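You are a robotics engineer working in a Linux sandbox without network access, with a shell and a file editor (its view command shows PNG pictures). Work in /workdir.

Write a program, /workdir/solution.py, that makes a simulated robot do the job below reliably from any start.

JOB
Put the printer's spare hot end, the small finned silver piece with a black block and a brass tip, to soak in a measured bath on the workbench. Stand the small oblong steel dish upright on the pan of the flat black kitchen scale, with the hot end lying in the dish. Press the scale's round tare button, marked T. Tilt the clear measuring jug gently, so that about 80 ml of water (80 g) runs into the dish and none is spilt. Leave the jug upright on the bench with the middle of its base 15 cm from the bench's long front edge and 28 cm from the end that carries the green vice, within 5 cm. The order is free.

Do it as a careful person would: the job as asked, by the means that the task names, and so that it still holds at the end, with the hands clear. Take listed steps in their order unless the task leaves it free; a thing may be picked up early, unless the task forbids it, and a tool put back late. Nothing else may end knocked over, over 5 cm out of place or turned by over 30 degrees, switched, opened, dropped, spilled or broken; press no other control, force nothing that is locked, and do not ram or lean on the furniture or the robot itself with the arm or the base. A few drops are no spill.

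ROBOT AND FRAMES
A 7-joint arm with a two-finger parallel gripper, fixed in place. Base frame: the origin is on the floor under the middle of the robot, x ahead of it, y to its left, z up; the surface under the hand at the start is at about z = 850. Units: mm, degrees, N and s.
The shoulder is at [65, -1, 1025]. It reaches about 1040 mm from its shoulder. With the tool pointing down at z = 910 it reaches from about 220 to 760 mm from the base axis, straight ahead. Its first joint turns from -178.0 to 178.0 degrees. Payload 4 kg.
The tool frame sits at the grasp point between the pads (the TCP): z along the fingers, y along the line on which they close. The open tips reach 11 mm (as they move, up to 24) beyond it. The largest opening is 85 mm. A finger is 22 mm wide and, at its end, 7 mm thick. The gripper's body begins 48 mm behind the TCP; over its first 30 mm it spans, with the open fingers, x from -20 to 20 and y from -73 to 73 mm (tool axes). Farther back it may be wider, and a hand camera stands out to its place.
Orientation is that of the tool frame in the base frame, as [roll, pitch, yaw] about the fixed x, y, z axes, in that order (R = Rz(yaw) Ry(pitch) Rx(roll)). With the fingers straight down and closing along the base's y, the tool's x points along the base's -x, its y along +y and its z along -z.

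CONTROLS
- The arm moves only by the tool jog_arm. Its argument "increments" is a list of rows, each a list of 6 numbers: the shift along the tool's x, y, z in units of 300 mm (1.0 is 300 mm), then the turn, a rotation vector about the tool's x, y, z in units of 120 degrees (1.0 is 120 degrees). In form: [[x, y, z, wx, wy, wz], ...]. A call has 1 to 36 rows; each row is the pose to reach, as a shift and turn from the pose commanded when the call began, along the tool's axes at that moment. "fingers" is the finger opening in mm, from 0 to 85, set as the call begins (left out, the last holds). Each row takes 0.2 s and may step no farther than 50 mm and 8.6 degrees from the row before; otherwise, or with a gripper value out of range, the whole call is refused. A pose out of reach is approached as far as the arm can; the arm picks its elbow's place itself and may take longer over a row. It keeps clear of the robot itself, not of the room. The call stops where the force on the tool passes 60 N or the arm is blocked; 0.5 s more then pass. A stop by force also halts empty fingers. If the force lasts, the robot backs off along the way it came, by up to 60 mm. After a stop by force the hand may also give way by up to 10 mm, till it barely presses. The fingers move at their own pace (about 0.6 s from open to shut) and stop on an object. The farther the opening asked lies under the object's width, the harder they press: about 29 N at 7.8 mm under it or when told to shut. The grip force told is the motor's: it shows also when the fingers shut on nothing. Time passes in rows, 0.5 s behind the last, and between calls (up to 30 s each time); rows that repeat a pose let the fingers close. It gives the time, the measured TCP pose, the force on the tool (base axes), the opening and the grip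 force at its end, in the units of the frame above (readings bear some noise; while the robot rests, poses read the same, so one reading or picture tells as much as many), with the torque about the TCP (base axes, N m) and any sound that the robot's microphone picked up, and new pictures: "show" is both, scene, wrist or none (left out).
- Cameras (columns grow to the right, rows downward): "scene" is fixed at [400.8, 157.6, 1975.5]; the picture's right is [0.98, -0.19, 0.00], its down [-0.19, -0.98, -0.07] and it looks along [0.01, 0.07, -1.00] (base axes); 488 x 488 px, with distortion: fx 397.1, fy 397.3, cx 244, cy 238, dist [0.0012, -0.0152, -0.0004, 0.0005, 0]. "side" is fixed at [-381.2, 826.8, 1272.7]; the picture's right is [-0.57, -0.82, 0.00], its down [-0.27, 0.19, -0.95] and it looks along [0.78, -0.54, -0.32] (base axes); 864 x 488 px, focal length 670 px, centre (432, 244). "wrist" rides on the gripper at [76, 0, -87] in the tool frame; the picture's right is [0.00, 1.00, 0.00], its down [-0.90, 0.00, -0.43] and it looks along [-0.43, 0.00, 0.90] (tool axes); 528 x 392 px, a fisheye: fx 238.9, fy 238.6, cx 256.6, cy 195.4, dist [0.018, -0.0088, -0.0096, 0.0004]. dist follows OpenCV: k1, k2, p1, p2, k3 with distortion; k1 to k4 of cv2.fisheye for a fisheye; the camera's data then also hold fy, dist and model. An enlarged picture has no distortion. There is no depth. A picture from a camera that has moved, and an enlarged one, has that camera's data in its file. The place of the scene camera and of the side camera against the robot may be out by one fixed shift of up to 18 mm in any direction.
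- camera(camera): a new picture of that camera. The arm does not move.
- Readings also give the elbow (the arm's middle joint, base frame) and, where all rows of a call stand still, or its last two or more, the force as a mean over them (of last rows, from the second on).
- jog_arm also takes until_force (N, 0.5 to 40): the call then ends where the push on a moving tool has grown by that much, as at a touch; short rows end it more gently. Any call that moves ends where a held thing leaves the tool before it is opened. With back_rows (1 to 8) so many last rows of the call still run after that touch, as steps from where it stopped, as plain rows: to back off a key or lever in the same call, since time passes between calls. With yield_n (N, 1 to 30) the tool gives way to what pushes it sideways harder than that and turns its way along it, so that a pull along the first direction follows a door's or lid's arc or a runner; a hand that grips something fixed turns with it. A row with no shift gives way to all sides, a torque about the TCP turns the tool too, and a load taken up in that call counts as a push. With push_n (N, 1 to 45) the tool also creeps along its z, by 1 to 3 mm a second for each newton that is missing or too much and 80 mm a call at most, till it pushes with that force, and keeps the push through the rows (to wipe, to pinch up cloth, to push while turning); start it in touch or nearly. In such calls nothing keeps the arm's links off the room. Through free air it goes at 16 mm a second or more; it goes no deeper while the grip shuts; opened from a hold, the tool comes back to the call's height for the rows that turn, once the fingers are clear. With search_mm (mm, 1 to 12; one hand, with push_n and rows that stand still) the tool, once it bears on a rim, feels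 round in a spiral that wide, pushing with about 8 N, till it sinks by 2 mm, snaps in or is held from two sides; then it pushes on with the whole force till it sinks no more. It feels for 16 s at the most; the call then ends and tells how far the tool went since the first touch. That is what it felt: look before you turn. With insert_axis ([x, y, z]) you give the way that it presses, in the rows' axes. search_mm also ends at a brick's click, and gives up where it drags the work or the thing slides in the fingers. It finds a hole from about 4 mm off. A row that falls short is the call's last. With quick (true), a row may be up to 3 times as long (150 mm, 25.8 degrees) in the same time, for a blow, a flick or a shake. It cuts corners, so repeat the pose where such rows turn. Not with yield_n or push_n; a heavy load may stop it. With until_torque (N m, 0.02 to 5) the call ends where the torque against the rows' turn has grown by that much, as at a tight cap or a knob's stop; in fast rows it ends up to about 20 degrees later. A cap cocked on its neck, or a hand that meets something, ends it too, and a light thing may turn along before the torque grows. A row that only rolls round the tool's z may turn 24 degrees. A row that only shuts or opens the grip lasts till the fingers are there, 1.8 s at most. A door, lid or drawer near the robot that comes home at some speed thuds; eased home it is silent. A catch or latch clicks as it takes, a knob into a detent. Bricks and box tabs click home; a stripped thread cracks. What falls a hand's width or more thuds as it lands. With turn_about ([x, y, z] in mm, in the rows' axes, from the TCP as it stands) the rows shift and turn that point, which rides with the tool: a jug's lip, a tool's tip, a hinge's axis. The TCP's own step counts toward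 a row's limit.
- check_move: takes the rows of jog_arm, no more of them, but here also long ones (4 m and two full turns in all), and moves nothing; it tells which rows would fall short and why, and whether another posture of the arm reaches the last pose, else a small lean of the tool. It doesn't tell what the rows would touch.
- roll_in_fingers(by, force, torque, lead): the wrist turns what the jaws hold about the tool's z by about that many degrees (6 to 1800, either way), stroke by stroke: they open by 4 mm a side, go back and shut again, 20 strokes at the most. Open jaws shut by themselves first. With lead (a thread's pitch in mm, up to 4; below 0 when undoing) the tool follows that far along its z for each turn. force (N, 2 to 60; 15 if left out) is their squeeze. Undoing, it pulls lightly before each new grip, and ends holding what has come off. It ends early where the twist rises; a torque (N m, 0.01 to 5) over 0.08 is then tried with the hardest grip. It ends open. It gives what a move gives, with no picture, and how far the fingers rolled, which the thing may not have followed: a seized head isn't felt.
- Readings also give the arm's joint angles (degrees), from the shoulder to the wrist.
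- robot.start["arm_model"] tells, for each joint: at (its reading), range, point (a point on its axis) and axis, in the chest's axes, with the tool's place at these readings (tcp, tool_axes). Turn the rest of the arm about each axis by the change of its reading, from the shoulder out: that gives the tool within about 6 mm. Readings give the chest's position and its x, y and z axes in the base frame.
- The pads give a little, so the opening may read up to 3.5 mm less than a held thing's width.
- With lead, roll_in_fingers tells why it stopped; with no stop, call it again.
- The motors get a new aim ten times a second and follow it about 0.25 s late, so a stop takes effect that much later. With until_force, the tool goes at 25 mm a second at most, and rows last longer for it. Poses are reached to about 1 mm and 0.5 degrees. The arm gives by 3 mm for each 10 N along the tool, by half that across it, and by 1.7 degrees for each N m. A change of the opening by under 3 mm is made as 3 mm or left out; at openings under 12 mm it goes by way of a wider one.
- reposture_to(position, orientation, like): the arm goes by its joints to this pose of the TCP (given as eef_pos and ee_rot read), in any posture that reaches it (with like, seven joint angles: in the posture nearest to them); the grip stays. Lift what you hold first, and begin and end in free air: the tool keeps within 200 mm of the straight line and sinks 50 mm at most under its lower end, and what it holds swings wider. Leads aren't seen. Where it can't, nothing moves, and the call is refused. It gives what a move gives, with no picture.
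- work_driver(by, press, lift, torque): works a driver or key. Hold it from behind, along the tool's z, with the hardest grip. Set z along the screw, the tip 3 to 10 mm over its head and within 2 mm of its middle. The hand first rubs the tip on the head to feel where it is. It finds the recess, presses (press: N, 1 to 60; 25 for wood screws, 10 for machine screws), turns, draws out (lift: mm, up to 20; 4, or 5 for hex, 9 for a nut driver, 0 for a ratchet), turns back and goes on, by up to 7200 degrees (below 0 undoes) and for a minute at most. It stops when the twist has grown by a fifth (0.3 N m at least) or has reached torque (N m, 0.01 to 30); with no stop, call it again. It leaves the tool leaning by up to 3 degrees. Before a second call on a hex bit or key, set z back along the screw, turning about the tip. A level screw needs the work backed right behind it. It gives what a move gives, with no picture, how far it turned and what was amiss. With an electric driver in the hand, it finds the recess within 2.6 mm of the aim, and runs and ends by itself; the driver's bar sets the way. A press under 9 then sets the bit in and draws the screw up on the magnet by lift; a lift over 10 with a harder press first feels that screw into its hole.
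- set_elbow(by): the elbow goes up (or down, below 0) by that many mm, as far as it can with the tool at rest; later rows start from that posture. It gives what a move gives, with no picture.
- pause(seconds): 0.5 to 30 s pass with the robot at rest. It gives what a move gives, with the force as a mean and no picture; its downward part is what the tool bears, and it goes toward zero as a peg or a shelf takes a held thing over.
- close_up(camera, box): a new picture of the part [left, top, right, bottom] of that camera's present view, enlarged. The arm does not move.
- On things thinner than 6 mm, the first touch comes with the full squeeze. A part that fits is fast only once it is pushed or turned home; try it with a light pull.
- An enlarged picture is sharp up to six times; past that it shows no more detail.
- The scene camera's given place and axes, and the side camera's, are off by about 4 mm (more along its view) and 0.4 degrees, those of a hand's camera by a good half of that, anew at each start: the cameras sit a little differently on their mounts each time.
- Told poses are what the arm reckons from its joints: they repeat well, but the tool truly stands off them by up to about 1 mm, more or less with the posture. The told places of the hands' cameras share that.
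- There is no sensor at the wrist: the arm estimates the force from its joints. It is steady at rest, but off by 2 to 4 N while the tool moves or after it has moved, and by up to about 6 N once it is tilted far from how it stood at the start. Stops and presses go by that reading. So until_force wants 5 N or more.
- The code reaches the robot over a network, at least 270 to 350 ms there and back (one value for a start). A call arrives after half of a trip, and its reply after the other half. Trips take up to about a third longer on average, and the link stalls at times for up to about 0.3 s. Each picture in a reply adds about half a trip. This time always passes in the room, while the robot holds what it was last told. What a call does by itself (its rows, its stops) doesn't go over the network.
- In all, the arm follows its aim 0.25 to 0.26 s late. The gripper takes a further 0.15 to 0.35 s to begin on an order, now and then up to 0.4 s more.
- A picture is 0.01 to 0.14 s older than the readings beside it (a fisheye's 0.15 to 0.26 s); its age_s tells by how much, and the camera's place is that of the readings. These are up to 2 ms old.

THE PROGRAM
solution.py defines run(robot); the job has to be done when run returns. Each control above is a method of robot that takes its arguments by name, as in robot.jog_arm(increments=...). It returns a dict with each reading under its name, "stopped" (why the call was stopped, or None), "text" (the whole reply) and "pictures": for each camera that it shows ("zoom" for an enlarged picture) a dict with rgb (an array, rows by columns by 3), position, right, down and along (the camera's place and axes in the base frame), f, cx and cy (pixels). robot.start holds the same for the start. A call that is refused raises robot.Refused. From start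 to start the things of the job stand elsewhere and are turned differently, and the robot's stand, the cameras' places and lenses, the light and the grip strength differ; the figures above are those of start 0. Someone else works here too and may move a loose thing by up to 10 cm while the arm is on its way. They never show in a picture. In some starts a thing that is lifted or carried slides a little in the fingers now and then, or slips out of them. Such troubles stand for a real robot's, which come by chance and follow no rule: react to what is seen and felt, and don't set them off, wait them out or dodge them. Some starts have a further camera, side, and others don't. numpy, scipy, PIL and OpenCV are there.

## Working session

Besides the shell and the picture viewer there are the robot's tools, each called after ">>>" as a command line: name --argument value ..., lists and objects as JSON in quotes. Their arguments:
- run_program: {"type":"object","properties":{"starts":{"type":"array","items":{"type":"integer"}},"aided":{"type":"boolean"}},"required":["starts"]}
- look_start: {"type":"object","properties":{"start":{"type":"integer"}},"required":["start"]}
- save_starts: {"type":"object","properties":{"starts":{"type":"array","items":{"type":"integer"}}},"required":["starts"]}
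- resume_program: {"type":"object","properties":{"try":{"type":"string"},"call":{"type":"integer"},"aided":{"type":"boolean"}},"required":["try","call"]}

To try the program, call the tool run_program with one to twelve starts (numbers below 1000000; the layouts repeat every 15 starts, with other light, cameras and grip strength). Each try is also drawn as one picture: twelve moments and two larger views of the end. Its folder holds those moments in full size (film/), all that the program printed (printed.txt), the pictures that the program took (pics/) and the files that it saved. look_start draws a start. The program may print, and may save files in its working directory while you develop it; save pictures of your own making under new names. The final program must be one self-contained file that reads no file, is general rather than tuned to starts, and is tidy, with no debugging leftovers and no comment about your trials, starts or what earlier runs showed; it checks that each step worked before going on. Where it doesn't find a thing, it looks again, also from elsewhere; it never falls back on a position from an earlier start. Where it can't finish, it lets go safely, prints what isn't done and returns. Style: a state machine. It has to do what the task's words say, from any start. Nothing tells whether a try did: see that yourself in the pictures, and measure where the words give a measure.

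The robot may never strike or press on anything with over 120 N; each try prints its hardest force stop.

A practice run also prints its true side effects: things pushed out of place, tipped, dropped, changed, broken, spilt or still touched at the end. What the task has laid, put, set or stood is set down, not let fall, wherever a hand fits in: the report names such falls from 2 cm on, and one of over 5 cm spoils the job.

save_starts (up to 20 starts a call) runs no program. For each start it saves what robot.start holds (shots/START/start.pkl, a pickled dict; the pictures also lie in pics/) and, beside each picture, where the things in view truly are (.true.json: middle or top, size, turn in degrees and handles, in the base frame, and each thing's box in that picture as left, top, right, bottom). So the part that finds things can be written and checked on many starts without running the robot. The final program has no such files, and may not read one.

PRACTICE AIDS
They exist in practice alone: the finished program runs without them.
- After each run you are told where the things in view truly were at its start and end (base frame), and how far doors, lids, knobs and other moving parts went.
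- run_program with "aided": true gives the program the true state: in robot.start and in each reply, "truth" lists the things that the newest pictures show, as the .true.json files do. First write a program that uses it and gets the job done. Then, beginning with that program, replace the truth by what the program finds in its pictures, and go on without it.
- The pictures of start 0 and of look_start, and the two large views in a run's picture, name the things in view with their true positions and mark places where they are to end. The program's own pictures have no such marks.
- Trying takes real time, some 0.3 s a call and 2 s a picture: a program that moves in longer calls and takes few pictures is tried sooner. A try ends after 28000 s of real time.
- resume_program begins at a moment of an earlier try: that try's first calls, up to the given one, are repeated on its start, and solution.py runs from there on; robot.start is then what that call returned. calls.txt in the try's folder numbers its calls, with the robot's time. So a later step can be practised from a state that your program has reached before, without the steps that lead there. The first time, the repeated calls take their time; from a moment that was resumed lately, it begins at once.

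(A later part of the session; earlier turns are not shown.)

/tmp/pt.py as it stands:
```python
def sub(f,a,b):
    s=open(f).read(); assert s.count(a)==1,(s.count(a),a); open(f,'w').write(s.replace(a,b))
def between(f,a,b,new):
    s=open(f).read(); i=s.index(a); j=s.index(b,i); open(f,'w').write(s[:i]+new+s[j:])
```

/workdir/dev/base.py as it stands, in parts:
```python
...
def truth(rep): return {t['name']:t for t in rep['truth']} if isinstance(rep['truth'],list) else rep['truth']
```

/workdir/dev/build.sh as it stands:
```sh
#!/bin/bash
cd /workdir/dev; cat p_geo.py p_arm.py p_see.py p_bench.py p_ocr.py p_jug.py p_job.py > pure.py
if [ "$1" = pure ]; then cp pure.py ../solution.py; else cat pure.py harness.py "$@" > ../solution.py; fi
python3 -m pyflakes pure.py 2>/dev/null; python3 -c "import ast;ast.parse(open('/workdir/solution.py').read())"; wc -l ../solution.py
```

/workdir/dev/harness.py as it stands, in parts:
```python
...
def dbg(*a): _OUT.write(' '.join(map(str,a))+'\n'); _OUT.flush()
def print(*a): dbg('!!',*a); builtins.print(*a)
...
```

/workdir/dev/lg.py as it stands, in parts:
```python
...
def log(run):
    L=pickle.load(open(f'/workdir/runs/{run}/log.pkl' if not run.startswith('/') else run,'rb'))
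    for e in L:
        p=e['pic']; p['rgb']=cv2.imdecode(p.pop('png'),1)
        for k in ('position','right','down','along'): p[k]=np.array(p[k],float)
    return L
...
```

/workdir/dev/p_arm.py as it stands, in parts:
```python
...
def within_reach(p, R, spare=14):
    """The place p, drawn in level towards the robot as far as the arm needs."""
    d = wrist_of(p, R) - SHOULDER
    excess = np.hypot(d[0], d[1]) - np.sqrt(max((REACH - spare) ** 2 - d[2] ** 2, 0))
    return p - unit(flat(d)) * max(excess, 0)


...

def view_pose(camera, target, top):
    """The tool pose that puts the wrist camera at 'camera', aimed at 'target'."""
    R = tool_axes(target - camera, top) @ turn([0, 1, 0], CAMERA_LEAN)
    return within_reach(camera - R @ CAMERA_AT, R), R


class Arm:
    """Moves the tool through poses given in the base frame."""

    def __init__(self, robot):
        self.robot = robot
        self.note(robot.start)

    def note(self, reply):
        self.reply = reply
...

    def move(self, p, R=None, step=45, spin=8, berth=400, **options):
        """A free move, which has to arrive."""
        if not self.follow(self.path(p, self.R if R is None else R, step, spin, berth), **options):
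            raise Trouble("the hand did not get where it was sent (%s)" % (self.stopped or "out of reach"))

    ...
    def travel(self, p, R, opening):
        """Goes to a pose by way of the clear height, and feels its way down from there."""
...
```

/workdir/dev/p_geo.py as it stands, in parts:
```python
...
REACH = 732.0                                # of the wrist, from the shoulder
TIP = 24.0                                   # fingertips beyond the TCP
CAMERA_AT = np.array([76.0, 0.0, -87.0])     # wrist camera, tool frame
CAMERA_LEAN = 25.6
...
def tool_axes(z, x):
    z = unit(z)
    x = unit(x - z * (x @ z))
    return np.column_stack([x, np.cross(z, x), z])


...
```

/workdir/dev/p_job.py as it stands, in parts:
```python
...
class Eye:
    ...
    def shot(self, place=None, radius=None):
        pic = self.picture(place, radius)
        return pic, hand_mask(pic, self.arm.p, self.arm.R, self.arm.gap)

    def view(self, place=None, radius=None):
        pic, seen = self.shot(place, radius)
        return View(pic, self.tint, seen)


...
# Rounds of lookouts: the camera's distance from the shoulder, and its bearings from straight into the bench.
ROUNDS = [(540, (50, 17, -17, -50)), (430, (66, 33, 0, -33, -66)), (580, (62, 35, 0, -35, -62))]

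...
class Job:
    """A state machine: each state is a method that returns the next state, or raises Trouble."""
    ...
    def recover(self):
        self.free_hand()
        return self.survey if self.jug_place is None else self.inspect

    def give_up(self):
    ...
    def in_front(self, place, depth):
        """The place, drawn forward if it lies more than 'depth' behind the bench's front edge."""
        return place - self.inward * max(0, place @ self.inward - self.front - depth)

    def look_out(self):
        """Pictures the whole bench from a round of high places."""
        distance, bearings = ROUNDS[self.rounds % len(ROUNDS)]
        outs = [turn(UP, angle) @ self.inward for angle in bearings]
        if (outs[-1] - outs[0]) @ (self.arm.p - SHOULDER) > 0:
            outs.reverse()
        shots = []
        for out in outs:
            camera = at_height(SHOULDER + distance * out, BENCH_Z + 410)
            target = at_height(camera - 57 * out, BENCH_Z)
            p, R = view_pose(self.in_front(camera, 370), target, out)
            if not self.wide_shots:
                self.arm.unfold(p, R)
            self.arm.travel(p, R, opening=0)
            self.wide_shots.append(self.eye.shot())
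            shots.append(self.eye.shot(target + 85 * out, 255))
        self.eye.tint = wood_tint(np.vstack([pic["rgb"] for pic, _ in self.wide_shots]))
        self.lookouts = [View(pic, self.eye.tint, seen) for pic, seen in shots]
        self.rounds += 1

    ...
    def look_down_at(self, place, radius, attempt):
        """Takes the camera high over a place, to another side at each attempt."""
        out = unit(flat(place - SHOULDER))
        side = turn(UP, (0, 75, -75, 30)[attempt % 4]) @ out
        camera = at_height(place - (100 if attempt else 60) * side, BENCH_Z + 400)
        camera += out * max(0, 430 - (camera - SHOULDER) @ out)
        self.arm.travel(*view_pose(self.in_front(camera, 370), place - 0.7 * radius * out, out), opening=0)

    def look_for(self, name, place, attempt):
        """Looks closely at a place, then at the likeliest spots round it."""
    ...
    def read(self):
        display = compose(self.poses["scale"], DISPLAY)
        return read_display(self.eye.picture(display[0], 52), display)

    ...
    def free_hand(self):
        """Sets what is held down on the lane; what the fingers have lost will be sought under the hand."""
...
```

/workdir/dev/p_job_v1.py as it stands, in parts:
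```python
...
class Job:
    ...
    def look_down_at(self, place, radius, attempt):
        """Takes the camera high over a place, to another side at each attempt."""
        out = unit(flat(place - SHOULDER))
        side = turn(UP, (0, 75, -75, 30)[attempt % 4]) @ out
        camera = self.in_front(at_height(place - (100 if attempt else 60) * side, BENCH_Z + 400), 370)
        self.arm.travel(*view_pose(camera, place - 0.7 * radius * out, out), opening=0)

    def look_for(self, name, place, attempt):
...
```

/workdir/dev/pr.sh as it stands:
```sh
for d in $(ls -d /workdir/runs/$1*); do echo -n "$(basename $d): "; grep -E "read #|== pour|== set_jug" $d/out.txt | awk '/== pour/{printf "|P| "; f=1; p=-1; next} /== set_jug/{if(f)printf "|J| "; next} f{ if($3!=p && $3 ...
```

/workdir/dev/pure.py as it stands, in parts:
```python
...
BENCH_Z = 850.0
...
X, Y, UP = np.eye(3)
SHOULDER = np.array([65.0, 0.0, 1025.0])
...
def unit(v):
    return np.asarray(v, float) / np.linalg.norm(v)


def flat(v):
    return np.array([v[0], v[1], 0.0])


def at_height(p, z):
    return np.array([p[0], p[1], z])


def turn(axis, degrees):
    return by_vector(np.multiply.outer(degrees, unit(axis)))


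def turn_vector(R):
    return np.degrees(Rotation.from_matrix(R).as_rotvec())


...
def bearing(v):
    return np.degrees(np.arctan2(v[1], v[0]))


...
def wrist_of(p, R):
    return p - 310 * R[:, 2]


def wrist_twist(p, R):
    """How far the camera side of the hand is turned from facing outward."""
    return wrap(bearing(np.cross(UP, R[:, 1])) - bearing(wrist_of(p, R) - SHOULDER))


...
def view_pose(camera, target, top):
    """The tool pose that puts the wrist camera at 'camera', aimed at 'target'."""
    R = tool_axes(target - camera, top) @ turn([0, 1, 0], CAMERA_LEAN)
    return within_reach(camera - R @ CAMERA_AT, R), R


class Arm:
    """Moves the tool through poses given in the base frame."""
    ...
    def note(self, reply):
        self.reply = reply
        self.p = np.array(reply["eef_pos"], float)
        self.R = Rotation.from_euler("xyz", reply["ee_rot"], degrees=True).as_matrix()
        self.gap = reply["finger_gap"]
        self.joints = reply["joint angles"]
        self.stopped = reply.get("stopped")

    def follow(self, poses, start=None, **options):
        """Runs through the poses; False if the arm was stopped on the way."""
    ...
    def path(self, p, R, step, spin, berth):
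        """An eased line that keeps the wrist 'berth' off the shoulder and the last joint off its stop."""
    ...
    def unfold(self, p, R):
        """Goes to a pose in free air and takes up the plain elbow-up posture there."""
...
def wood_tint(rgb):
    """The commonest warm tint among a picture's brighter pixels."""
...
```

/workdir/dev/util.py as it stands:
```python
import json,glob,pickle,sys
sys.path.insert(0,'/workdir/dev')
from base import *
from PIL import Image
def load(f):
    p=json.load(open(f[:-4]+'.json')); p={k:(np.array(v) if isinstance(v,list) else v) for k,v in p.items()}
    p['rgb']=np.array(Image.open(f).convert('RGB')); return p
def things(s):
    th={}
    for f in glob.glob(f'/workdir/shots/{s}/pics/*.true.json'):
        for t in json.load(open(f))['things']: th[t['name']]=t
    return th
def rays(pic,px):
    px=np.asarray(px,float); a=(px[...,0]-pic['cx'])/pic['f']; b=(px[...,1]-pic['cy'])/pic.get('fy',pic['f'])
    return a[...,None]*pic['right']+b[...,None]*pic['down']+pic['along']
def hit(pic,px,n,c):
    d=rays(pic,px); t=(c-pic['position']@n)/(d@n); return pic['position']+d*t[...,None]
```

```bash
cd /workdir/dev; python3 summ.py 029 | cut -c1-260; bash pr.sh 029; grep -v "^       truth" ../runs/029_start53/out.txt | sed -n 14,75p | cut -c1-170; grep -c "truth.* 90$" ../runs/029*/out.txt; grep -c "truth.* 180$" ../runs/029*/out.txt
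```

```text
029_start2 S.dD.!.!.hH!.h!.hH.T.jBPPJ.c | sc - di - - - he - - - jug 0.67 0.23 front 0.75 | onset ['47.8'] max 51.2 None 0 g 77 early ['0.1', '4.6', '1.5']
       !! fetch hot end: the hand did not get where it was sent (out of reach)
       !! fetch hot end: the hand did not get where it was sent (out of reach)
       !! lay hot end: the hand did not get where it was sent (stopped in row 4: the held thing left the tool; the commanded pose is now the measured one)
       !! fetch hot end: the fingers shut to 0 mm, which is not the hot end
029_start44 S.dD!.dD.!.h!.hH.T.jBPPJ.c | sc - di - - - he - - - jug 0.69 0.23 front 0.71 | onset ['45.8'] max 49.4 None 1 g 81 early ['0.7', '-0.5', '4.7']
       !! set dish: the hand did not get where it was sent (stopped in row 18: the held thing left the tool; the commanded pose is now the measured one)
       !! fetch hot end: the hand did not get where it was sent (stopped in row 13: the held thing left the tool; the commanded pose is now the measured one)
       !! fetch hot end: the fingers shut to 0 mm, which is not the hot end
029_start45 S.dD.!.hH.T.jBPPJ.c | sc - di - - - he - - - jug 0.65 0.41 front 0.75 | onset ['49.4'] max 52.5 None 1 g 78 early ['0.3', '0.8', '2.1']
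       !! fetch hot end: the hand did not get where it was sent (out of reach)
029_start47 S.dD.!.hH.T.jBPPJ.c | sc - di - - - he - - - jug 0.72 0.26 front 0.70 | onset ['39.5'] max 43.8 None 0 g 77 early ['-0.1', '0.3', '1.9']
       !! fetch hot end: the hand did not get where it was sent (out of reach)
029_start49 S.dD.!.hH.T.jBPPJ.c | sc - di - - - he - - - jug 0.64 0.40 front 0.74 | onset ['37.5'] max 41.4 None 0 g 82 early ['-0.2', '0.2', '0.1']
       !! fetch hot end: the hand did not get where it was sent (out of reach)
029_start53 S.dD.!.!.!!!!!!!!!!!!X | sc - di - - - he - - - jug 0.69 - front - | onset [] max 0 None 0 g - early ['-0.1']
       !! fetch hot end: the hand did not get where it was sent (out of reach)
       !! fetch hot end: the hand did not get where it was sent (out of reach)
       !! fetch hot end: the hand did not get where it was sent (out of reach)
       !! recover: the hand did not get where it was sent (out of reach)
       !! recover: the hand did not get where it was sent (out of reach)
       !! recover: the hand did not get where it was sent (out of reach)
       !! recover: the hand did not get where it was sent (out of reach)
       !! recover: the hand did not get where it was sent (out of reach)
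       !! recover: the hand did not get where it was sent (out of reach)
       !! recover: the hand did not get where it was sent (out of reach)
       !! recover: the hand did not get where it was sent (out of reach)
       !! recover: the hand did not get where it was sent (out of reach)
       !! recover: the hand did not get where it was sent (out of reach)
       !! recover: the hand did not get where it was sent (out of reach)
       !! recover: the hand did not get where it was sent (out of reach)
       !! give up: the hand did not get where it was sent (out of reach)
       !! Not done: the hot end is not lying in the dish; the scale is not tared; the dish does not hold about 80 g of water; the jug is not standing at its 
029_start2: |P| 3 9 18 25 35 39 43 59 65 . |P| 65 . . . 66 68 70 73 76 77 . |J| . . 
029_start44: |P| 3 6 13 19 25 39 44 48 61 65 . |P| 65 . . . . 68 70 74 76 79 81 . |J| None 81 . 
029_start45: |P| 3 8 15 22 31 41 44 55 59 62 73 74 |P| 74 . . . . . . 75 78 . . |J| None 78 . 
029_start47: |P| 6 13 25 . . 28 30 33 37 44 50 56 60 63 66 . |P| 66 . . . . . . 68 70 73 76 77 . |J| . . 
029_start49: |P| 4 8 14 20 28 36 43 46 47 61 67 . |P| 71 72 . . . 73 74 . 76 77 80 82 . |J| . . 
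029_start53: 
    pinch gap 2.9
    #15 pick locate dish 0.61 [510.4 103.6 850. ] -127 off 1 err [ 4.3 -0. ] 0
== set_dish t=81 cpu=18 [487.3 120.  927.2] gap 2.9 q [ 29.  26.  19.  98. -10.  58.  46.]
    lower early -0.1 gap 2.9
== inspect t=102 cpu=18 [260.6 588.9 957.4] gap 22.0 q [68. 48. -9. 50.  7. 82. 61.]
    #16 recognise locate scale 0.92 [261.7 589.3 850. ] -45 off 0 err [ 1.  -4.2] 0
    #17 recognise locate dish 0.96 [275.3 609.3 868. ] -45 off 6 err [ 0.7 -3.1] 0
    #18 recognise locate hot end 0.93 [596.9 200.2 850. ] 34 off 4 err [-3.3 -1.1] -1
    choose_grip room 16[-16.    4.6  32.6][  0.  -19.1 -98.2]
    #19 recognise locate hot end 0.90 [597.6 203.  850. ] 34 off 1 err [-1.1  0.8] -1
    pinch gap 22.8
    #20 pick locate hot end 0.70 [595.8 207.1 850. ] 32 off 5 err [-0.6  3. ] -3
!! fetch hot end: the hand did not get where it was sent (out of reach)
== recover t=185 cpu=22 [ -23.1  372.5 1154.7] gap 0.0 q [164.  -9.  52.  94.  10.  74.  -8.]
== inspect t=185 cpu=22 [ -23.1  372.5 1154.7] gap 0.0 q [164.  -9.  52.  94.  10.  74.  -8.]
    #29 recognise locate scale 0.91 [261.7 589.3 850. ] -45 off 0 err [ 1.  -4.2] 0
    #30 recognise locate dish 0.96 [275.3 608.3 868. ] -45 off 1 err [ 1.4 -3.8] 0
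    #31 recognise locate hot end 0.93 [375.3 237.  850. ] 13 off 4 err [-4.  -5.3] 0
    choose_grip room 188[-16.   0.  33.][   0.    0. -100.]
    #32 recognise locate hot end 0.90 [377.3 243.  850. ] 12 off 1 err [-0.7  0.2] -1
    pinch gap 22.0
    #33 pick locate hot end 0.84 [377.4 244.3 850. ] 12 off 1 err [-0.5  0.4] -1
!! fetch hot end: the hand did not get where it was sent (out of reach)
== recover t=268 cpu=26 [ -29.2  371.7 1153.6] gap 0.0 q [167.  -9.  54.  94.  10.  74. -10.]
== inspect t=268 cpu=26 [ -29.2  371.7 1153.6] gap 0.0 q [167.  -9.  54.  94.  10.  74. -10.]
    #42 recognise locate scale 0.91 [261.7 589.3 850. ] -45 off 0 err [ 1.  -4.2] 0
    #43 recognise locate dish 0.96 [275.3 609.3 868. ] -45 off 1 err [ 0.7 -3.1] 0
    #44 recognise locate hot end 0.84 [406.2 193.  850. ] 53 off 16 err [-4.4  3.9] 2
    choose_grip room 174[-16.   0.  33.][   0.    0. -100.]
    #45 recognise locate hot end 0.94 [409.2 194.  850. ] 50 off 3 err [-1.8  2.2] -1
    pinch gap 22.0
    #46 pick locate hot end 0.76 [411.4 194.  850. ] 50 off 1 err [ 0.3 -0.3] -1
!! fetch hot end: the hand did not get where it was sent (out of reach)
== recover t=320 cpu=31 [486.  128.6 903.6] gap 40.1 q [-12.  75. -49.  46.   7. 118.  42.]
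!! recover: the hand did not get where it was sent (out of reach)
== recover t=321 cpu=31 [487.3 128.2 913.7] gap 40.1 q [-11.  72. -44.  46.   3. 117.  44.]
!! recover: the hand did not get where it was sent (out of reach)
== recover t=322 cpu=31 [487.8 127.7 920.5] gap 40.1 q [-11.  72. -46.  46.   4. 118.  43.]
!! recover: the hand did not get where it was sent (out of reach)
== recover t=323 cpu=31 [488.8 127.  926.6] gap 40.1 q [-12.  71. -46.  46.   3. 117.  43.]
!! recover: the hand did not get where it was sent (out of reach)
== recover t=324 cpu=31 [488.6 127.  931.7] gap 40.1 q [-12.  71. -46.  46.   3. 118.  43.]
!! recover: the hand did not get where it was sent (out of reach)
== recover t=325 cpu=31 [489.6 126.4 936.9] gap 40.1 q [-12.  70. -46.  47.   3. 117.  42.]
!! recover: the hand did not get where it was sent (out of reach)
== recover t=326 cpu=31 [490.8 126.2 943.3] gap 40.1 q [-13.  70. -49.  47.   4. 117.  41.]
!! recover: the hand did not get where it was sent (out of reach)
== recover t=327 cpu=31 [491.3 125.8 948.9] gap 40.1 q [-13.  70. -49.  46.   4. 118.  41.]
!! recover: the hand did not get where it was sent (out of reach)
== recover t=328 cpu=31 [492.3 125.  954.3] gap 40.1 q [-14.  69. -49.  46.   3. 118.  41.]
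!! recover: the hand did not get where it was sent (out of reach)
== recover t=329 cpu=31 [492.9 124.8 959.3] gap 40.1 q [-14.  68. -49.  47.   3. 117.  41.]
!! recover: the hand did not get where it was sent (out of reach)
== recover t=330 cpu=31 [492.8 124.6 964.6] gap 40.1 q [-14.  68. -49.  47.   3. 118.  40.]
!! recover: the hand did not get where it was sent (out of reach)
== recover t=331 cpu=31 [493.8 124.2 969.1] gap 40.1 q [-14.  67. -50.  47.   3. 117.  40.]
!! recover: the hand did not get where it was sent (out of reach)
== give_up t=332 cpu=31 [494.  123.9 974.6] gap 40.1 q [-15.  67. -52.  47.   3. 117.  39.]
!! give up: the hand did not get where it was sent (out of reach)
== report t=334 cpu=31 [494.8 123.5 978.2] gap 40.1 q [-15.  67. -52.  47.   3. 118.  39.]
!! Not done: the hot end is not lying in the dish; the scale is not tared; the dish does not hold about 80 g of water; the jug is not standing at its place.
goal [636.4 -98.1 850. ]
../runs/029_start2/out.txt:0
../runs/029_start44/out.txt:9
../runs/029_start45/out.txt:0
../runs/029_start47/out.txt:0
../runs/029_start49/out.txt:0
../runs/029_start53/out.txt:0
../runs/029_start2/out.txt:0
../runs/029_start44/out.txt:0
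../runs/029_start45/out.txt:0
../runs/029_start47/out.txt:0
../runs/029_start49/out.txt:0
../runs/029_start53/out.txt:0
```

```bash
cd /workdir/dev; awk '$2>140 && $2<190' ../runs/029_start53/calls.txt | tr '\n' ';'; python3 - <<'E'
from lg import *
L=log('029_start53')
for e in L[20:30]: print(e['tag'],e['p'],e['R'][:,2].round(2),e['R'][:,0].round(2))
L=log('029_start44')
print([ (e['tag'],e['truth']['spare hot end']['tilt']) for e in L if e['truth'].get('spare hot end',{}).get('tilt')])
E
python3 -c "
import pickle;d=pickle.load(open('/workdir/shots/0/start.pkl','rb'));print(d['arm_model'])"; cat kin.py | head -40
```

```text
60 140.8 s jog_arm;61 143.1 s jog_arm;62 144.3 s jog_arm;63 145.6 s jog_arm;64 150.3 s jog_arm;65 152.3 s jog_arm;66 154.6 s jog_arm;67 156.7 s jog_arm;68 158.6 s jog_arm;69 163.5 s jog_arm;70 163.8 s camera;71 164.4 s close_up;72 167.0 s jog_arm;73 167.4 s camera;74 168.0 s close_up;75 170.6 s jog_arm;76 171.0 s camera;77 171.6 s close_up;78 174.2 s jog_arm;79 175.4 s set_elbow;80 175.8 s camera;81 176.3 s close_up;82 182.7 s jog_arm;83 183.8 s set_elbow;84 185.2 s jog_arm;85 187.0 s jog_arm;86 188.2 s set_elbow;20 fetch_hot_end/pick [583.2 198.8 885. ] [ 0.11 -0.16 -0.98] [0.82 0.58 0.  ]
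21 fetch_hot_end/look_out [ 424.2 -134.4 1152.9] [ 0.29 -0.11 -0.95] [ 0.89 -0.33  0.31]
22 fetch_hot_end/look_out [ 424.2 -134.4 1152.9] [ 0.29 -0.11 -0.95] [ 0.89 -0.33  0.31]
23 fetch_hot_end/look_out [ 440.7   83.5 1155.3] [ 0.3   0.07 -0.95] [0.93 0.2  0.3 ]
24 fetch_hot_end/look_out [ 440.7   83.5 1155.3] [ 0.3   0.07 -0.95] [0.93 0.2  0.3 ]
25 fetch_hot_end/look_out [ 334.1  273.6 1154.5] [ 0.21  0.22 -0.95] [0.67 0.68 0.31]
26 fetch_hot_end/look_out [ 334.1  273.6 1154.5] [ 0.21  0.22 -0.95] [0.67 0.68 0.31]
27 fetch_hot_end/look_out [ 141.5  376.2 1154.7] [ 0.06  0.3  -0.95] [0.19 0.93 0.3 ]
28 fetch_hot_end/look_out [ 141.5  376.2 1154.7] [ 0.06  0.3  -0.95] [0.19 0.93 0.3 ]
29 inspect/find/look_for [ 228.3  487.9 1144.4] [ 0.09  0.28 -0.96] [0.3  0.91 0.3 ]
[('25 fetch_hot_end/pick', 4), ('26 inspect/find/look_for', 90), ('27 inspect/find/look_for', 90), ('28 inspect/find/look_for', 90), ('29 fetch_hot_end/fetch_hot_end/pick/has_moved', 90), ('30 inspect/find/look_for', 90), ('31 inspect/find/look_for', 90), ('32 inspect/find/look_for', 90), ('33 fetch_hot_end/fetch_hot_end/pick/has_moved', 90), ('34 fetch_hot_end/fetch_hot_end/pick', 90), ('35 lay_hot_end/has_moved', 90), ('36 lay_hot_end/has_moved', 90), ('37 inspect/find/look_for', 90), ('38 inspect/find/look_for', 90), ('39 inspect/find/look_for', 90), ('40 tare/look_for', 90), ('41 tare/look_for', 90), ('42 inspect/find/look_for', 90), ('43 inspect/find/look_for', 90), ('44 inspect/find/look_for', 90), ('45 inspect/weigh/read', 90), ('46 inspect/weigh/read', 90), ('47 fetch_jug/find/look_for', 90), ('48 fetch_jug/see_figures', 90), ('49 bring_jug/carry/track_jug/see_figures', 90), ('50 bring_jug/carry/track_jug/see_figures', 90), ('51 bring_jug/carry/track_jug/see_figures', 90), ('52 bring_jug/carry/track_jug/see_figures',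 90), ('53 bring_jug/carry/track_jug/see_figures', 90), ('54 bring_jug/carry/track_jug/see_figures', 90), ('55 bring_jug/follow_slide/track_jug/see_figures', 90), ('56 bring_jug/follow_slide/track_jug/see_figures', 90), ('57 bring_jug', 90), ('58 pour/steady_reading/read', 90), ('59 pour/steady_reading/read', 90), ('60 pour/read', 90), ('61 pour/read', 90), ('62 pour/read', 90), ('63 pour/read', 90), ('64 pour/read', 90), ('65 pour/read', 90), ('66 pour/read', 90), ('67 pour/read', 90), ('68 pour/follow_slide/track_jug/see_figures', 90), ('69 pour/read', 90), ('70 pour/read', 90), ('71 pour/read', 90), ('72 pour/read', 90), ('73 pour/read', 90), ('74 pour/read', 90), ('75 pour/read', 90), ('76 pour/read', 90), ('77 pour/read', 90), ('78 pour/read', 90), ('79 pour/read', 90), ('80 pour/read', 90), ('81 pour/read', 90), ('82 pour/read', 90), ('83 pour/read', 90), ('84 pour/read', 90), ('85 pour/read', 90), ('86 pour/read', 90), ('87 pour/read', 90), ('88 pour/read', 90), ('89 pour/read', 90), ('90 pour/read', 90), ('91 pour/read', 90), ('92 pour/read', 90), ('93 pour/read', 90), ('94 pour/read', 90), ('95 pour/read', 90), ('96 pour/read', 90), ('97 pour/read', 90), ('98 pour/read', 90), ('99 pour/read', 90), ('100 pour/read', 90), ('101 pour/read', 90), ('102 pour/read', 90), ('103 pour/steady_reading/read', 90), ('104 pour/steady_reading/read', 90), ('105 pour/steady_reading/read', 90), ('106 pour/steady_reading/read', 90), ('107 pour/read', 90), ('108 pour/read', 90), ('109 pour/read', 90), ('110 pour/read', 90), ('111 pour/read', 90), ('112 pour/read', 90), ('113 pour/read', 90), ('114 pour/read', 90), ('115 pour/steady_reading/read', 90), ('116 pour/steady_reading/read', 90), ('117 set_jug/carry/track_jug/see_figures', 90), ('118 set_jug/carry/track_jug/see_figures', 90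), ('119 set_jug/carry/track_jug/see_figures', 90), ('120 set_jug/carry/track_jug/see_figures', 90), ('121 inspect/find/look_for', 90), ('122 inspect/weigh/read', 90), ('123 inspect/weigh/read', 90), ('124 inspect/weigh/read', 90), ('125 check_jug/find/look_for', 90)]
{'at': [76.63, 6.49, -0.02, 74.81, -0.01, 98.72, 103.32], 'range': [[-175.0, 175.0], [-126.0, 126.0], [-175.0, 175.0], [2.0, 145.0], [-175.0, 175.0], [-117.0, 117.0], [-175.0, 175.0]], 'point': [[60.0, 0.0, -128.4], [65.2, -1.2, 0.0], [76.9, 20.4, 209.0], [76.2, 45.0, 418.1], [117.6, 246.9, 449.6], [141.6, 348.9, 465.6], [141.4, 348.9, 298.2]], 'axis': [[0.0, 0.0, 1.0], [-0.9729, 0.2313, 0.0], [-0.0261, -0.1099, -0.9936], [-0.973, 0.2309, 0.0], [-0.2283, -0.9618, -0.1514], [-0.973, 0.2309, 0.0003], [0.0003, 0.0001, 1.0]], 'slides': [False, False, False, False, False, False, False], 'tcp': [141.4, 348.9, 156.1], 'tool_axes': [[-1.0, 0.0005, 0.0003], [0.0005, 1.0, -0.0001], [-0.0003, -0.0001, -1.0]]}
class Kin:
    def __init__(s,start):
        m=start['arm_model']; s.at=np.array(m['at']); s.lo,s.hi=np.array(m['range']).T
        A=np.array(start['chest axes']).T; o=np.array(start['chest position'])
        s.pt=np.array(m['point'])@A.T+o; s.ax=np.array(m['axis'])@A.T; s.ax/=np.linalg.norm(s.ax,axis=1)[:,None]
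        s.tcp=A@np.array(m['tcp'])+o; s.R0=Rot.from_matrix(A@np.array(m['tool_axes']).T).as_matrix()
    def fk(s,q):
        Rs=Rot.from_rotvec(s.ax*np.radians(q-s.at)[:,None]).as_matrix()
        R=np.eye(3); t=np.zeros(3); pts=[]; axs=[]
        for i in range(7):
            pts.append(R@s.pt[i]+t); axs.append(R@s.ax[i])
            t=t+R@(s.pt[i]-Rs[i]@s.pt[i]); R=R@Rs[i]
        return R@s.tcp+t,R@s.R0,np.array(pts),np.array(axs)
    def ik(s,p,R,q,pref=None,it=60):
        q=np.array(q,float)
        for k in range(it):
            pc,Rc,pts,axs=s.fk(q)
            e=np.r_[(p-pc)/300,Rot.from_matrix(R@Rc.T).as_rotvec()]
            J=np.vstack([np.cross(axs,pc-pts).T/300,axs.T])
            Ji=J.T@np.linalg.inv(J@J.T+1e-3*np.eye(6)); d=Ji@e
            if pref is not None and k<it-15: d+=(np.eye(7)-Ji@J)@np.radians(pref-q)*0.3
            elif np.abs(e).max()<5e-4: break
            d=np.degrees(d); d*=min(1,15/(np.abs(d).max()+1e-9)); q=np.clip(q+d,s.lo,s.hi)
        return q,np.linalg.norm(e)*300
```

```bash
cd /workdir/dev; grep -B12 -A8 "shut to 0" ../runs/029_start2/out.txt ../runs/029_start44/out.txt | cut -c20-190; cat > e23.py <<'E'

def run(robot):
    a=Arm(robot); builtins.print(a.p,a.joints)
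    out=turn(UP,45+66)[:,0]; cam=at_height(SHOULDER+430*out,BENCH_Z+410); p,R=view_pose(cam,at_height(cam-57*out,BENCH_Z),out); builtins.print(p,wrist_twist(p,R))
    like = [bearing(wrist_of(p, R) - SHOULDER), 15, 0, 75, 0, 70, wrist_twist(p, R)]
    try:
        r=robot.reposture_to(position=p.tolist(), like=[float(q) for q in like],orientation=Rotation.from_matrix(R).as_euler("xyz", degrees=True).tolist()); builtins.print(r['text'][:600])
    except robot.Refused as e: builtins.print('refused',e)
    a.note(robot.pause(seconds=0.5))
    p,R=a.p+60*unit(flat(a.p-SHOULDER)),a.R
    try:
        r=robot.reposture_to(position=p.tolist(), like=[float(q) for q in like],orientation=Rotation.from_matrix(R).as_euler("xyz", degrees=True).tolist()); builtins.print(r['text'][:600])
    except robot.Refused as e: builtins.print('refused',e)
E
./build.sh e23.py
```

```text
out.txt-== lay_hot_end t=308 cpu=33 [446.1 213.  928.4] gap 22.1 q [ 49.  19.  30. 111. -21.  43.  37.]
out.txt-!! lay hot end: the hand did not get where it was sent (stopped in row 4: the held thing left the tool; the commanded pose is now the measured one)
out.txt-== recover t=317 cpu=33 [194.7 555.8 943.8] gap 0.0 q [ 70.  36.   0.  76. -12.  64.  70.]
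out.txt-== inspect t=318 cpu=33 [ 195.1  556.  1075.9] gap 0.0 q [ 70.  32.  -1.  58. -11.  84.  65.]
out.txt-    #47 recognise locate scale 0.95 [297.3 634.2 850. ] -45 off 0 err [-4.9  2.5] 0
out.txt-    #48 recognise locate dish 0.99 [318.8 656.8 868. ] -45 off 0 err [-4.9  3.2] -0
out.txt-    #49 recognise locate hot end 0.57 [163.9 502.5 850. ] -35 off 60 err [-4.8 11.1] 7
out.txt-       truth [160.0, 491.0, 861.0] -42.0 0
out.txt-== fetch_hot_end t=329 cpu=36 [ 180.5  463.7 1137.7] gap 0.0 q [85.  3. 11. 94. -2. 56.  2.]
out.txt-    choose_grip room 519[-11.    0.   33.7][-20.8   0.  -97.8]
out.txt-    #50 recognise locate hot end 0.88 [155.8 489.6 850. ] -41 off 4 err [-2.2 -3.9] 1
out.txt-       truth [160.0, 491.0, 861.0] -42.0 0
out.txt:!! fetch hot end: the fingers shut to 0 mm, which is not the hot end
out.txt-== recover t=353 cpu=37 [151.4 497.7 939.3] gap 37.9 q [ 76.  28.   5.  91. -15.  56.  74.]
out.txt-== inspect t=355 cpu=37 [ 152.1  498.3 1075.2] gap 37.9 q [ 77.  22.   6.  74. -13.  79.  68.]
out.txt-    #51 recognise locate scale 0.95 [297.3 634.2 850. ] -45 off 0 err [-4.9  2.5] 0
out.txt-    #52 recognise locate dish 0.99 [318.8 656.8 868. ] -45 off 0 err [-4.9  3.2] -0
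out.txt-    #53 recognise locate hot end 0.74 [115.8 515.7 850. ] -27 off 51 err [0.3 3.2] 1
out.txt-       truth [114.0, 513.0, 861.0] -28.0 0
out.txt-== fetch_hot_end t=365 cpu=40 [ 143.8  404.4 1136.8] gap 0.0 q [ 94.  -6.  15. 102.   2.  57.  -1.]
out.txt-    choose_grip room 620[-21.   -2.5  33.5][ 20.8  10.2 -97.3]

/out.txt-       truth [536.0, 232.0, 862.0] -149.0 4
/out.txt-!! fetch hot end: the hand did not get where it was sent (stopped in row 13: the held thing left the tool; the commanded pose is now the measured one)
/out.txt-== recover t=189 cpu=26 [347.1 289.8 913.5] gap 0.0 q [ 78.  46.  19.  84.  20.  85. -49.]
/out.txt-== inspect t=191 cpu=26 [ 346.9  289.5 1075.1] gap 0.0 q [ 78.  35.  20.  71.  24. 105. -38.]
/out.txt-    #26 recognise locate scale 0.97 [228.7 629.6 850. ] -45 off 0 err [0.1 0.9] 0
/out.txt-    #27 recognise locate dish 0.99 [248.6 652.4 868. ] -45 off 0 err [-0.6  2.8] -0
/out.txt-    #28 recognise locate hot end 0.29 [385.1 217.8 850. ] 127 off 63 err [-38.1 -28.7] -77
/out.txt-       truth [362.0, 176.0, 861.0] -156.0 90
/out.txt-== fetch_hot_end t=203 cpu=29 [ 333.6  255.4 1149.8] gap 0.0 q [54.  0. 12. 88. -1. 81.  2.]
/out.txt-    choose_grip room 142[-16.   0.  33.][   0.    0. -100.]
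/out.txt-    #29 recognise locate hot end 0.88 [362.  175.3 850. ] -155 off 1 err [0.3 0.6] 1
/out.txt-       truth [362.0, 176.0, 861.0] -156.0 90
/out.txt:!! fetch hot end: the fingers shut to 0 mm, which is not the hot end
/out.txt-== recover t=226 cpu=30 [376.5 182.6 939.1] gap 38.0 q [ 46.  15.  20. 111.  -6.  55.   1.]
/out.txt-== inspect t=228 cpu=30 [ 377.   182.4 1075.5] gap 38.0 q [46.  7. 19. 93. -2. 80. -3.]
/out.txt-    #30 recognise locate scale 0.96 [228.7 629.6 850. ] -45 off 0 err [0.1 0.9] 0
/out.txt-    #31 recognise locate dish 0.98 [248.6 651.4 868. ] -45 off 1 err [0.1 2.1] -0
/out.txt-    #32 recognise locate hot end 0.26 [406.2 131.1 850. ] 115 off 63 err [ 43.3 120.3] -84
/out.txt-       truth [408.0, 259.0, 861.0] -161.0 90
/out.txt-== fetch_hot_end t=240 cpu=33 [ 378.5  185.7 1152.9] gap 0.0 q [47.  2. 18. 86. -1. 86.  2.]
/out.txt-    choose_grip room 102[-16.   0.  33.][   0.    0. -100.]
1292 ../solution.py
```

>>> resume_program --try "029_start53" --call 83

```text
start 53: the program ran to its end; ended at 186 s after 3 calls; force stops 0; side effects: none; picture: runs/030_start53/film.png
truly, at the start (base frame, mm): spare hot end middle [599.0, 203.0, 861.0], turned 35.0 degrees; steel dish middle [513.0, 106.0, 864.0], turned -128.0 degrees; kitchen scale tare button middle [242.0, 494.0, 869.0], slid to -0.0 (shut 0.0, open 2.0); measuring jug middle [721.0, 156.0, 922.0], turned -45.0 degrees; workbench top [438.0, 311.0, 850.0], turned -135.0 degrees; kitchen scale pan top [276.0, 606.0, 868.0], turned -45.0 degrees; nail brush middle [488.0, 262.0, 867.0], turned -53.0 degrees; small bolt middle [620.0, 116.0, 854.0], turned 65.0 degrees; purple battery cell middle [584.0, 291.0, 859.0], turned -142.0 degrees;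 green battery cell middle [549.0, 327.0, 859.0], turned -130.0 degrees; printed gear middle [707.0, 35.0, 854.0], turned -135.0 degrees
truly, at the end (base frame, mm): spare hot end middle [378.0, 243.0, 861.0], turned 13.0 degrees; steel dish middle [277.0, 612.0, 882.0], turned -45.0 degrees; kitchen scale tare button middle [242.0, 494.0, 869.0], slid to -0.0 (shut 0.0, open 2.0); measuring jug middle [721.0, 156.0, 922.0], turned -45.0 degrees; workbench top [438.0, 311.0, 850.0], turned -135.0 degrees; kitchen scale pan top [276.0, 606.0, 868.0], turned -45.0 degrees
truly, parts that move: kitchen scale tare button slides from 0 (shut) to 2 (open) mm: -0 at the start, -0 to -0 on the way, -0 at the end; bath dial turns from 0 (shut) to 120 (open) degrees: 0 at the start, 0 to 0 on the way, 0 at the end; soldering dial turns from 0 (shut) to 220 (open) degrees: 0 at the start, 0 to 0 on the way, 0 at the end; hot plate dial turns from 0 (shut) to 220 (open) degrees: 0 at the start, 0 to 0 on the way, 0 at the end; dryer dial turns from 0 (shut) to 270 (open) degrees: 0 at the start, 0 to 0 on the way, 0 at the end; sprung charger contact slides from 0 (shut) to 5 (open) mm: -0 at the start, -0 to -0 on the way, -0 at the end
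[ -22.5  373.3 1154.7] [163.5, -8.8, 52.4, 94.1, 9.6, 73.7, -8.7]
[ -72.6  358.5 1154. ] 0.0
refused it found no way there; nothing moved
refused it found no way there; nothing moved
```

```bash
cd /workdir/dev; cat > e23.py <<'E'

def run(robot):
    a=Arm(robot); builtins.print(a.p,a.joints)
    def rp(p,R,like):
        try:
            r=robot.reposture_to(position=p.tolist(),orientation=Rotation.from_matrix(R).as_euler("xyz", degrees=True).tolist(),**({'like':[float(q) for q in like]} if like else {})); a.note(r); builtins.print('ok',a.p,a.joints,r['time']); return True
        except robot.Refused as e: builtins.print('refused',e)
    for b in (111,95,70,45):
        out=turn(UP,b)[:,0]; cam=at_height(SHOULDER+540*out,BENCH_Z+410); p,R=view_pose(cam,at_height(cam-57*out,BENCH_Z),out)
        if rp(p,R,[b, 15, 0, 75, 0, 70, 0]): return
    out=turn(UP,90)[:,0]; cam=at_height(SHOULDER+560*out,BENCH_Z+410); p,R=view_pose(cam,at_height(cam-57*out,BENCH_Z),out)
    builtins.print(a.follow(a.path(p,R,45,8,400)),a.p,a.joints)
    a.note(robot.set_elbow(by=300)); builtins.print(a.p,a.joints)
    rp(p,R,[90, 15, 0, 75, 0, 70, 0])
E
./build.sh e23.py
```

```text
1293 ../solution.py
```

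>>> resume_program --try "029_start53" --call 83

```text
start 53: the program ran to its end; ended at 190 s after 3 calls; force stops 0; side effects: none; picture: runs/031_start53/film.png
truly, at the start (base frame, mm): spare hot end middle [599.0, 203.0, 861.0], turned 35.0 degrees; steel dish middle [513.0, 106.0, 864.0], turned -128.0 degrees; kitchen scale tare button middle [242.0, 494.0, 869.0], slid to -0.0 (shut 0.0, open 2.0); measuring jug middle [721.0, 156.0, 922.0], turned -45.0 degrees; workbench top [438.0, 311.0, 850.0], turned -135.0 degrees; kitchen scale pan top [276.0, 606.0, 868.0], turned -45.0 degrees; nail brush middle [488.0, 262.0, 867.0], turned -53.0 degrees; small bolt middle [620.0, 116.0, 854.0], turned 65.0 degrees; purple battery cell middle [584.0, 291.0, 859.0], turned -142.0 degrees; green battery cell middle [549.0, 327.0, 859.0], turned -130.0 degrees; printed gear middle [707.0, 35.0, 854.0], turned -135.0 degrees
truly, at the end (base frame, mm): spare hot end middle [378.0, 243.0, 861.0], turned 13.0 degrees; steel dish middle [277.0, 612.0, 882.0], turned -45.0 degrees; kitchen scale tare button middle [242.0, 494.0, 869.0], slid to -0.0 (shut 0.0, open 2.0); measuring jug middle [721.0, 156.0, 922.0], turned -45.0 degrees; workbench top [438.0, 311.0, 850.0], turned -135.0 degrees; kitchen scale pan top [276.0, 606.0, 868.0], turned -45.0 degrees; kitchen scale middle [264.0, 593.0, 859.0], turned -45.0 degrees; green circuit board middle [382.0, 431.0, 858.0], turned -135.0 degrees; paste dabber middle [167.0, 667.0, 875.0], turned -115.0 degrees; hot plate dial middle [423.0, 588.0, 880.0], turned to 0.0 degrees (shut 0.0, open 220.0); half printed block middle [421.0, 520.0, 858.0], turned -108.0 degrees; cordless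 soldering iron middle [580.0, 524.0, 1029.0], turned -135.0 degrees; blue circuit board middle [435.0, 378.0, 858.0], turned -125.0 degrees; dryer dial middle [194.0, 732.0, 892.0], turned to 0.0 degrees (shut 0.0, open 270.0); solder paste tin middle [475.0, 515.0, 858.0], turned -45.0 degrees; sanding block middle [106.0, 707.0, 865.0], turned -135.0 degrees
truly, parts that move: kitchen scale tare button slides from 0 (shut) to 2 (open) mm: -0 at the start, -0 to -0 on the way, -0 at the end; hot plate dial turns from 0 (shut) to 220 (open) degrees: 0 at the start, 0 to 0 on the way, 0 at the end; dryer dial turns from 0 (shut) to 270 (open) degrees: 0 at the start, 0 to 0 on the way, 0 at the end
[ -22.5  373.3 1154.7] [163.5, -8.8, 52.4, 94.1, 9.6, 73.7, -8.7]
refused it found no way there; nothing moved
refused it found no way there; nothing moved
ok [ 234.2  463.7 1154.3] [69.2, 12.0, 0.1, 75.7, -0.2, 74.6, 0.8] 189.8
```

```bash
cd /workdir/dev; for d in ../runs/02[1789]*; do echo -n "$(basename $d):$(sed -n 3p $d/calls.txt | cut -d' ' -f4) "; done; echo; cat > e23.py <<'E'

def run(robot):
    a=Arm(robot); builtins.print(a.p,a.joints)
    def pose(b,d):
        out=turn(UP,b)[:,0]; cam=at_height(SHOULDER+d*out,BENCH_Z+410); return view_pose(cam,at_height(cam-57*out,BENCH_Z),out)
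    def chk(p,R):
        r=robot.check_move(increments=[np.r_[a.R.T@(p-a.p)/300,turn_vector(a.R.T@R)/120].tolist()]); builtins.print(p,r['text'][:400])
    chk(*pose(111,430))
    a.unfold(*pose(70,540)); builtins.print(a.p,a.joints)
    for b,d in ((111,430),(95,540),(111,540),(125,540)): chk(*pose(b,d))
    for b in (95,111):
        builtins.print(a.follow(a.path(*pose(b,540),45,8,400)),a.p,a.joints,a.reply['time'])
E
./build.sh e23.py
```

```text
021_start0:reposture_to 021_start1:jog_arm 021_start2:reposture_to 021_start20:reposture_to 021_start22:reposture_to 021_start25:jog_arm 021_start28:reposture_to 021_start3:reposture_to 027_start2:reposture_to 027_start22:reposture_to 027_start25:jog_arm 027_start31:jog_arm 027_start34:reposture_to 027_start36:reposture_to 027_start39:reposture_to 027_start41:reposture_to 027_start42:reposture_to 027_start44:reposture_to 028_start45:jog_arm 028_start47:reposture_to 028_start49:reposture_to 028_start53:reposture_to 029_start2:reposture_to 029_start44:reposture_to 029_start45:jog_arm 029_start47:reposture_to 029_start49:reposture_to 029_start53:reposture_to 
1291 ../solution.py
```

>>> resume_program --try "029_start53" --call 83

```text
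start 53: the program ran to its end; ended at 196 s after 8 calls; force stops 0; side effects: none; picture: runs/032_start53/film.png
truly, at the start (base frame, mm): spare hot end middle [599.0, 203.0, 861.0], turned 35.0 degrees; steel dish middle [513.0, 106.0, 864.0], turned -128.0 degrees; kitchen scale tare button middle [242.0, 494.0, 869.0], slid to -0.0 (shut 0.0, open 2.0); measuring jug middle [721.0, 156.0, 922.0], turned -45.0 degrees; workbench top [438.0, 311.0, 850.0], turned -135.0 degrees; kitchen scale pan top [276.0, 606.0, 868.0], turned -45.0 degrees; nail brush middle [488.0, 262.0, 867.0], turned -53.0 degrees; small bolt middle [620.0, 116.0, 854.0], turned 65.0 degrees; purple battery cell middle [584.0, 291.0, 859.0], turned -142.0 degrees; green battery cell middle [549.0, 327.0, 859.0], turned -130.0 degrees; printed gear middle [707.0, 35.0, 854.0], turned -135.0 degrees
truly, at the end (base frame, mm): spare hot end middle [378.0, 243.0, 861.0], turned 13.0 degrees; steel dish middle [277.0, 612.0, 882.0], turned -45.0 degrees; kitchen scale tare button middle [242.0, 494.0, 869.0], slid to -0.0 (shut 0.0, open 2.0); measuring jug middle [721.0, 156.0, 922.0], turned -45.0 degrees; workbench top [438.0, 311.0, 850.0], turned -135.0 degrees; kitchen scale pan top [276.0, 606.0, 868.0], turned -45.0 degrees; snapped print support middle [20.0, 713.0, 858.0], turned -67.0 degrees; sanding block middle [106.0, 707.0, 865.0], turned -135.0 degrees; paste dabber middle [167.0, 667.0, 875.0], turned -115.0 degrees
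truly, parts that move: kitchen scale tare button slides from 0 (shut) to 2 (open) mm: -0 at the start, -0 to -0 on the way, -0 at the end; hot plate dial turns from 0 (shut) to 220 (open) degrees: 0 at the start, 0 to 0 on the way, 0 at the end; dryer dial turns from 0 (shut) to 270 (open) degrees: 0 at the start, 0 to 0 on the way, 0 at the end
[ -22.5  373.3 1154.7] [163.5, -8.8, 52.4, 94.1, 9.6, 73.7, -8.7]
[ -72.6  358.5 1154. ] would fall short: row 1 (row 1: the arm would meet the robot's body; short by 51.0 mm and 8.0 degrees; no clear posture reaches the last pose from here; it does with the tool turned by [-5.0, 13.0, 5.0] degrees about the base axes)
[ 234.3  464.3 1153.5] [68.1, 12.1, -1.2, 75.7, -0.2, 74.5, 0.6]
[ -72.6  358.5 1154. ] would fall short: row 1 (row 1: the arm would meet the robot's body; short by 23.0 mm and 3.0 degrees; no clear posture reaches the last pose from here; it does with the tool turned by [6.0, 13.0, 3.0] degrees about the base axes)
[  21.9  492.1 1154. ] every row is in reach
[-112.   461.2 1154. ] every row is in reach
[-218.4  404.7 1154. ] every row is in reach
True [  21.4  491.5 1153.6] [83.9, 12.5, -14.1, 75.7, 4.4, 74.8, -2.4] 193.4
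True [-111.6  460.3 1155. ] [78.1, 16.0, -44.6, 75.1, 13.9, 75.9, -10.2] 195.8
```

```bash
cd /workdir/dev; cp /tmp/p_arm_v2.py p_arm.py; cat > /tmp/e.py <<'E'
exec(open('/tmp/pt.py').read())
J='p_job.py'; A='p_arm.py'
sub('p_geo.py','''TIP = 24.0  ''','''BERTH = 400.0                                # a wrist nearer than this, seen from above, cramps the arm
TIP = 24.0  ''')
between(A,'def view_pose(','class Arm','''def view_pose(camera, target, out):
    """The tool pose that aims the wrist camera at 'target' from 'camera', or from as much farther out as is needed."""
    R = tool_axes(target - camera, out) @ turn(Y, CAMERA_LEAN)
    p = camera - R @ CAMERA_AT
    if np.linalg.norm(flat(wrist_of(p, R) - SHOULDER)) < BERTH - 10:
        return view_pose(camera + 5 * out, target, out)
    return within_reach(p, R), R


''')
sub(A,'berth=400','berth=BERTH')
sub(J,'''        camera = at_height(place - (100 if attempt else 60) * side, BENCH_Z + 400)
        camera += out * max(0, 430 - (camera - SHOULDER) @ out)
        self.arm.travel(*view_pose(self.in_front(camera, 370), place - 0.7 * radius * out, out), opening=0)
''','''        camera = self.in_front(at_height(place - (100 if attempt else 60) * side, BENCH_Z + 400), 370)
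        self.arm.travel(*view_pose(camera, place - 0.7 * radius * out, out), opening=0)
''')
sub(J,'(430, (66, 33, 0, -33, -66))','(490, (60, 30, 0, -30, -60))')
sub(J,'''        self.free_hand()
        return self.survey if self.jug_place is None else self.inspect
''','''        """Frees the hand and straightens a twisted arm, so that the job can be taken up again."""
        self.free_hand()
        if self.jug_place is None:
            return self.survey
        if abs(self.arm.joints[2]) > 50:
            self.arm.unfold(*self.lookout(540, self.inward)[0])
        return self.inspect
''')
between(J,'    def look_out(self):','        self.eye.tint = wood_tint(np.vstack','''    def lookout(self, distance, out):
        """A tool pose high over the bench, and the spot that is then in the middle of the camera's free view."""
        camera = at_height(SHOULDER + distance * out, BENCH_Z + 410)
        target = at_height(camera - 57 * out, BENCH_Z)
        return view_pose(self.in_front(camera, 370), target, out), target + 85 * out

    def look_out(self):
        """Pictures the whole bench from a round of high places."""
        distance, bearings = ROUNDS[self.rounds % len(ROUNDS)]
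        outs = [turn(UP, angle) @ self.inward for angle in bearings]
        if (outs[-1] - outs[0]) @ (self.arm.p - SHOULDER) > 0:
            outs.reverse()
        shots = []
        for out in outs:
            pose, middle = self.lookout(distance, out)
            if not self.wide_shots:
                self.arm.unfold(*pose)
            self.arm.travel(*pose, opening=0)
            self.wide_shots.append(self.eye.shot())
            shots.append(self.eye.shot(middle, 255))
''')
E
python3 /tmp/e.py; cat > e22.py <<'E'

_loc2=locate
def locate(view,shape,centre,reach,*a,**k):
    r=_loc2(view,shape,centre,reach,*a,**k)
    t=_T.get('spare hot end')
    if shape=='hot end' and t:
        dbg('       truth',t['centre'],t['yaw'],t.get('tilt')); return 0.9, at_height(np.array(t['centre'],float),centre[2]), t['yaw']
    return r
_fh=Job.fetch_hot_end
def tare(self):
    for k in (1,2): self.look_for('hot end',self.poses['hot end'][0],k)
    return self.report
def fetch_hot_end(self):
    if self.visits[self.fetch_hot_end]==1:
        self.look_out()
        for k in (0,1,2): self.look_for('hot end',self.poses['hot end'][0],k)
    return _fh(self)
Job.tare=tare; Job.fetch_hot_end=fetch_hot_end
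E
./build.sh e22.py; grep -B1 -A2 "left the tool" ../runs/027_start39/out.txt | cut -c1-150; awk '$2>100 && $2<200' ../runs/027_start39/calls.txt | tr '\n' ';'
```

```text
1302 ../solution.py
    #20 fetch_hot_end locate hot end 0.85 [587.7 195.3 850. ] -106 off 4 err [ 3.7 -3.5] -2
!! fetch hot end: the hand did not get where it was sent (stopped in row 5: the held thing left the tool; the commanded pose is now the measured one)
== recover t=141 cpu=20 [589.9 206.6 925.8] gap 0.0 q [21. 31.  3. 91. -8. 43. 62.]
== inspect t=143 cpu=20 [ 589.7  206.9 1075.4] gap 0.0 q [21. 24.  3. 73. -6. 68. 59.]
--
== lay_hot_end t=179 cpu=23 [575.3 196.4 927.1] gap 22.1 q [  27.   34.    9.   82.   -4.   58. -103.]
!! lay hot end: the hand did not get where it was sent (stopped in row 4: the held thing left the tool; the commanded pose is now the measured one)
== recover t=184 cpu=23 [488.5 106.  927.4] gap 0.0 q [ 20.  25.   9.  98.  -5.  58. -94.]
== inspect t=185 cpu=23 [ 487.8  105.7 1075.3] gap 0.0 q [ 21.  18.  10.  80.  -3.  83. -96.]
42 101.2 s jog_arm;43 102.8 s jog_arm;44 104.2 s jog_arm;45 106.0 s jog_arm;46 110.0 s jog_arm;47 111.9 s set_elbow;48 112.2 s close_up;49 114.3 s jog_arm;50 114.6 s close_up;51 119.5 s jog_arm;52 119.8 s close_up;53 124.4 s jog_arm;54 130.8 s jog_arm;55 131.1 s camera;56 133.1 s jog_arm;57 135.5 s jog_arm;58 137.9 s jog_arm;59 138.3 s camera;60 140.8 s jog_arm;61 142.7 s jog_arm;62 146.7 s jog_arm;63 147.0 s close_up;64 149.0 s jog_arm;65 149.3 s close_up;66 154.1 s jog_arm;67 154.4 s close_up;68 161.0 s jog_arm;69 162.7 s set_elbow;70 169.1 s jog_arm;71 169.4 s camera;72 171.4 s jog_arm;73 173.8 s jog_arm;74 176.1 s jog_arm;75 176.4 s camera;76 178.7 s jog_arm;77 180.1 s jog_arm;78 181.7 s jog_arm;79 183.6 s jog_arm;80 185.4 s jog_arm;81 192.8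 s jog_arm;82 193.9 s set_elbow;83 194.3 s close_up;84 196.7 s jog_arm;85 197.8 s set_elbow;86 198.1 s close_up;
```

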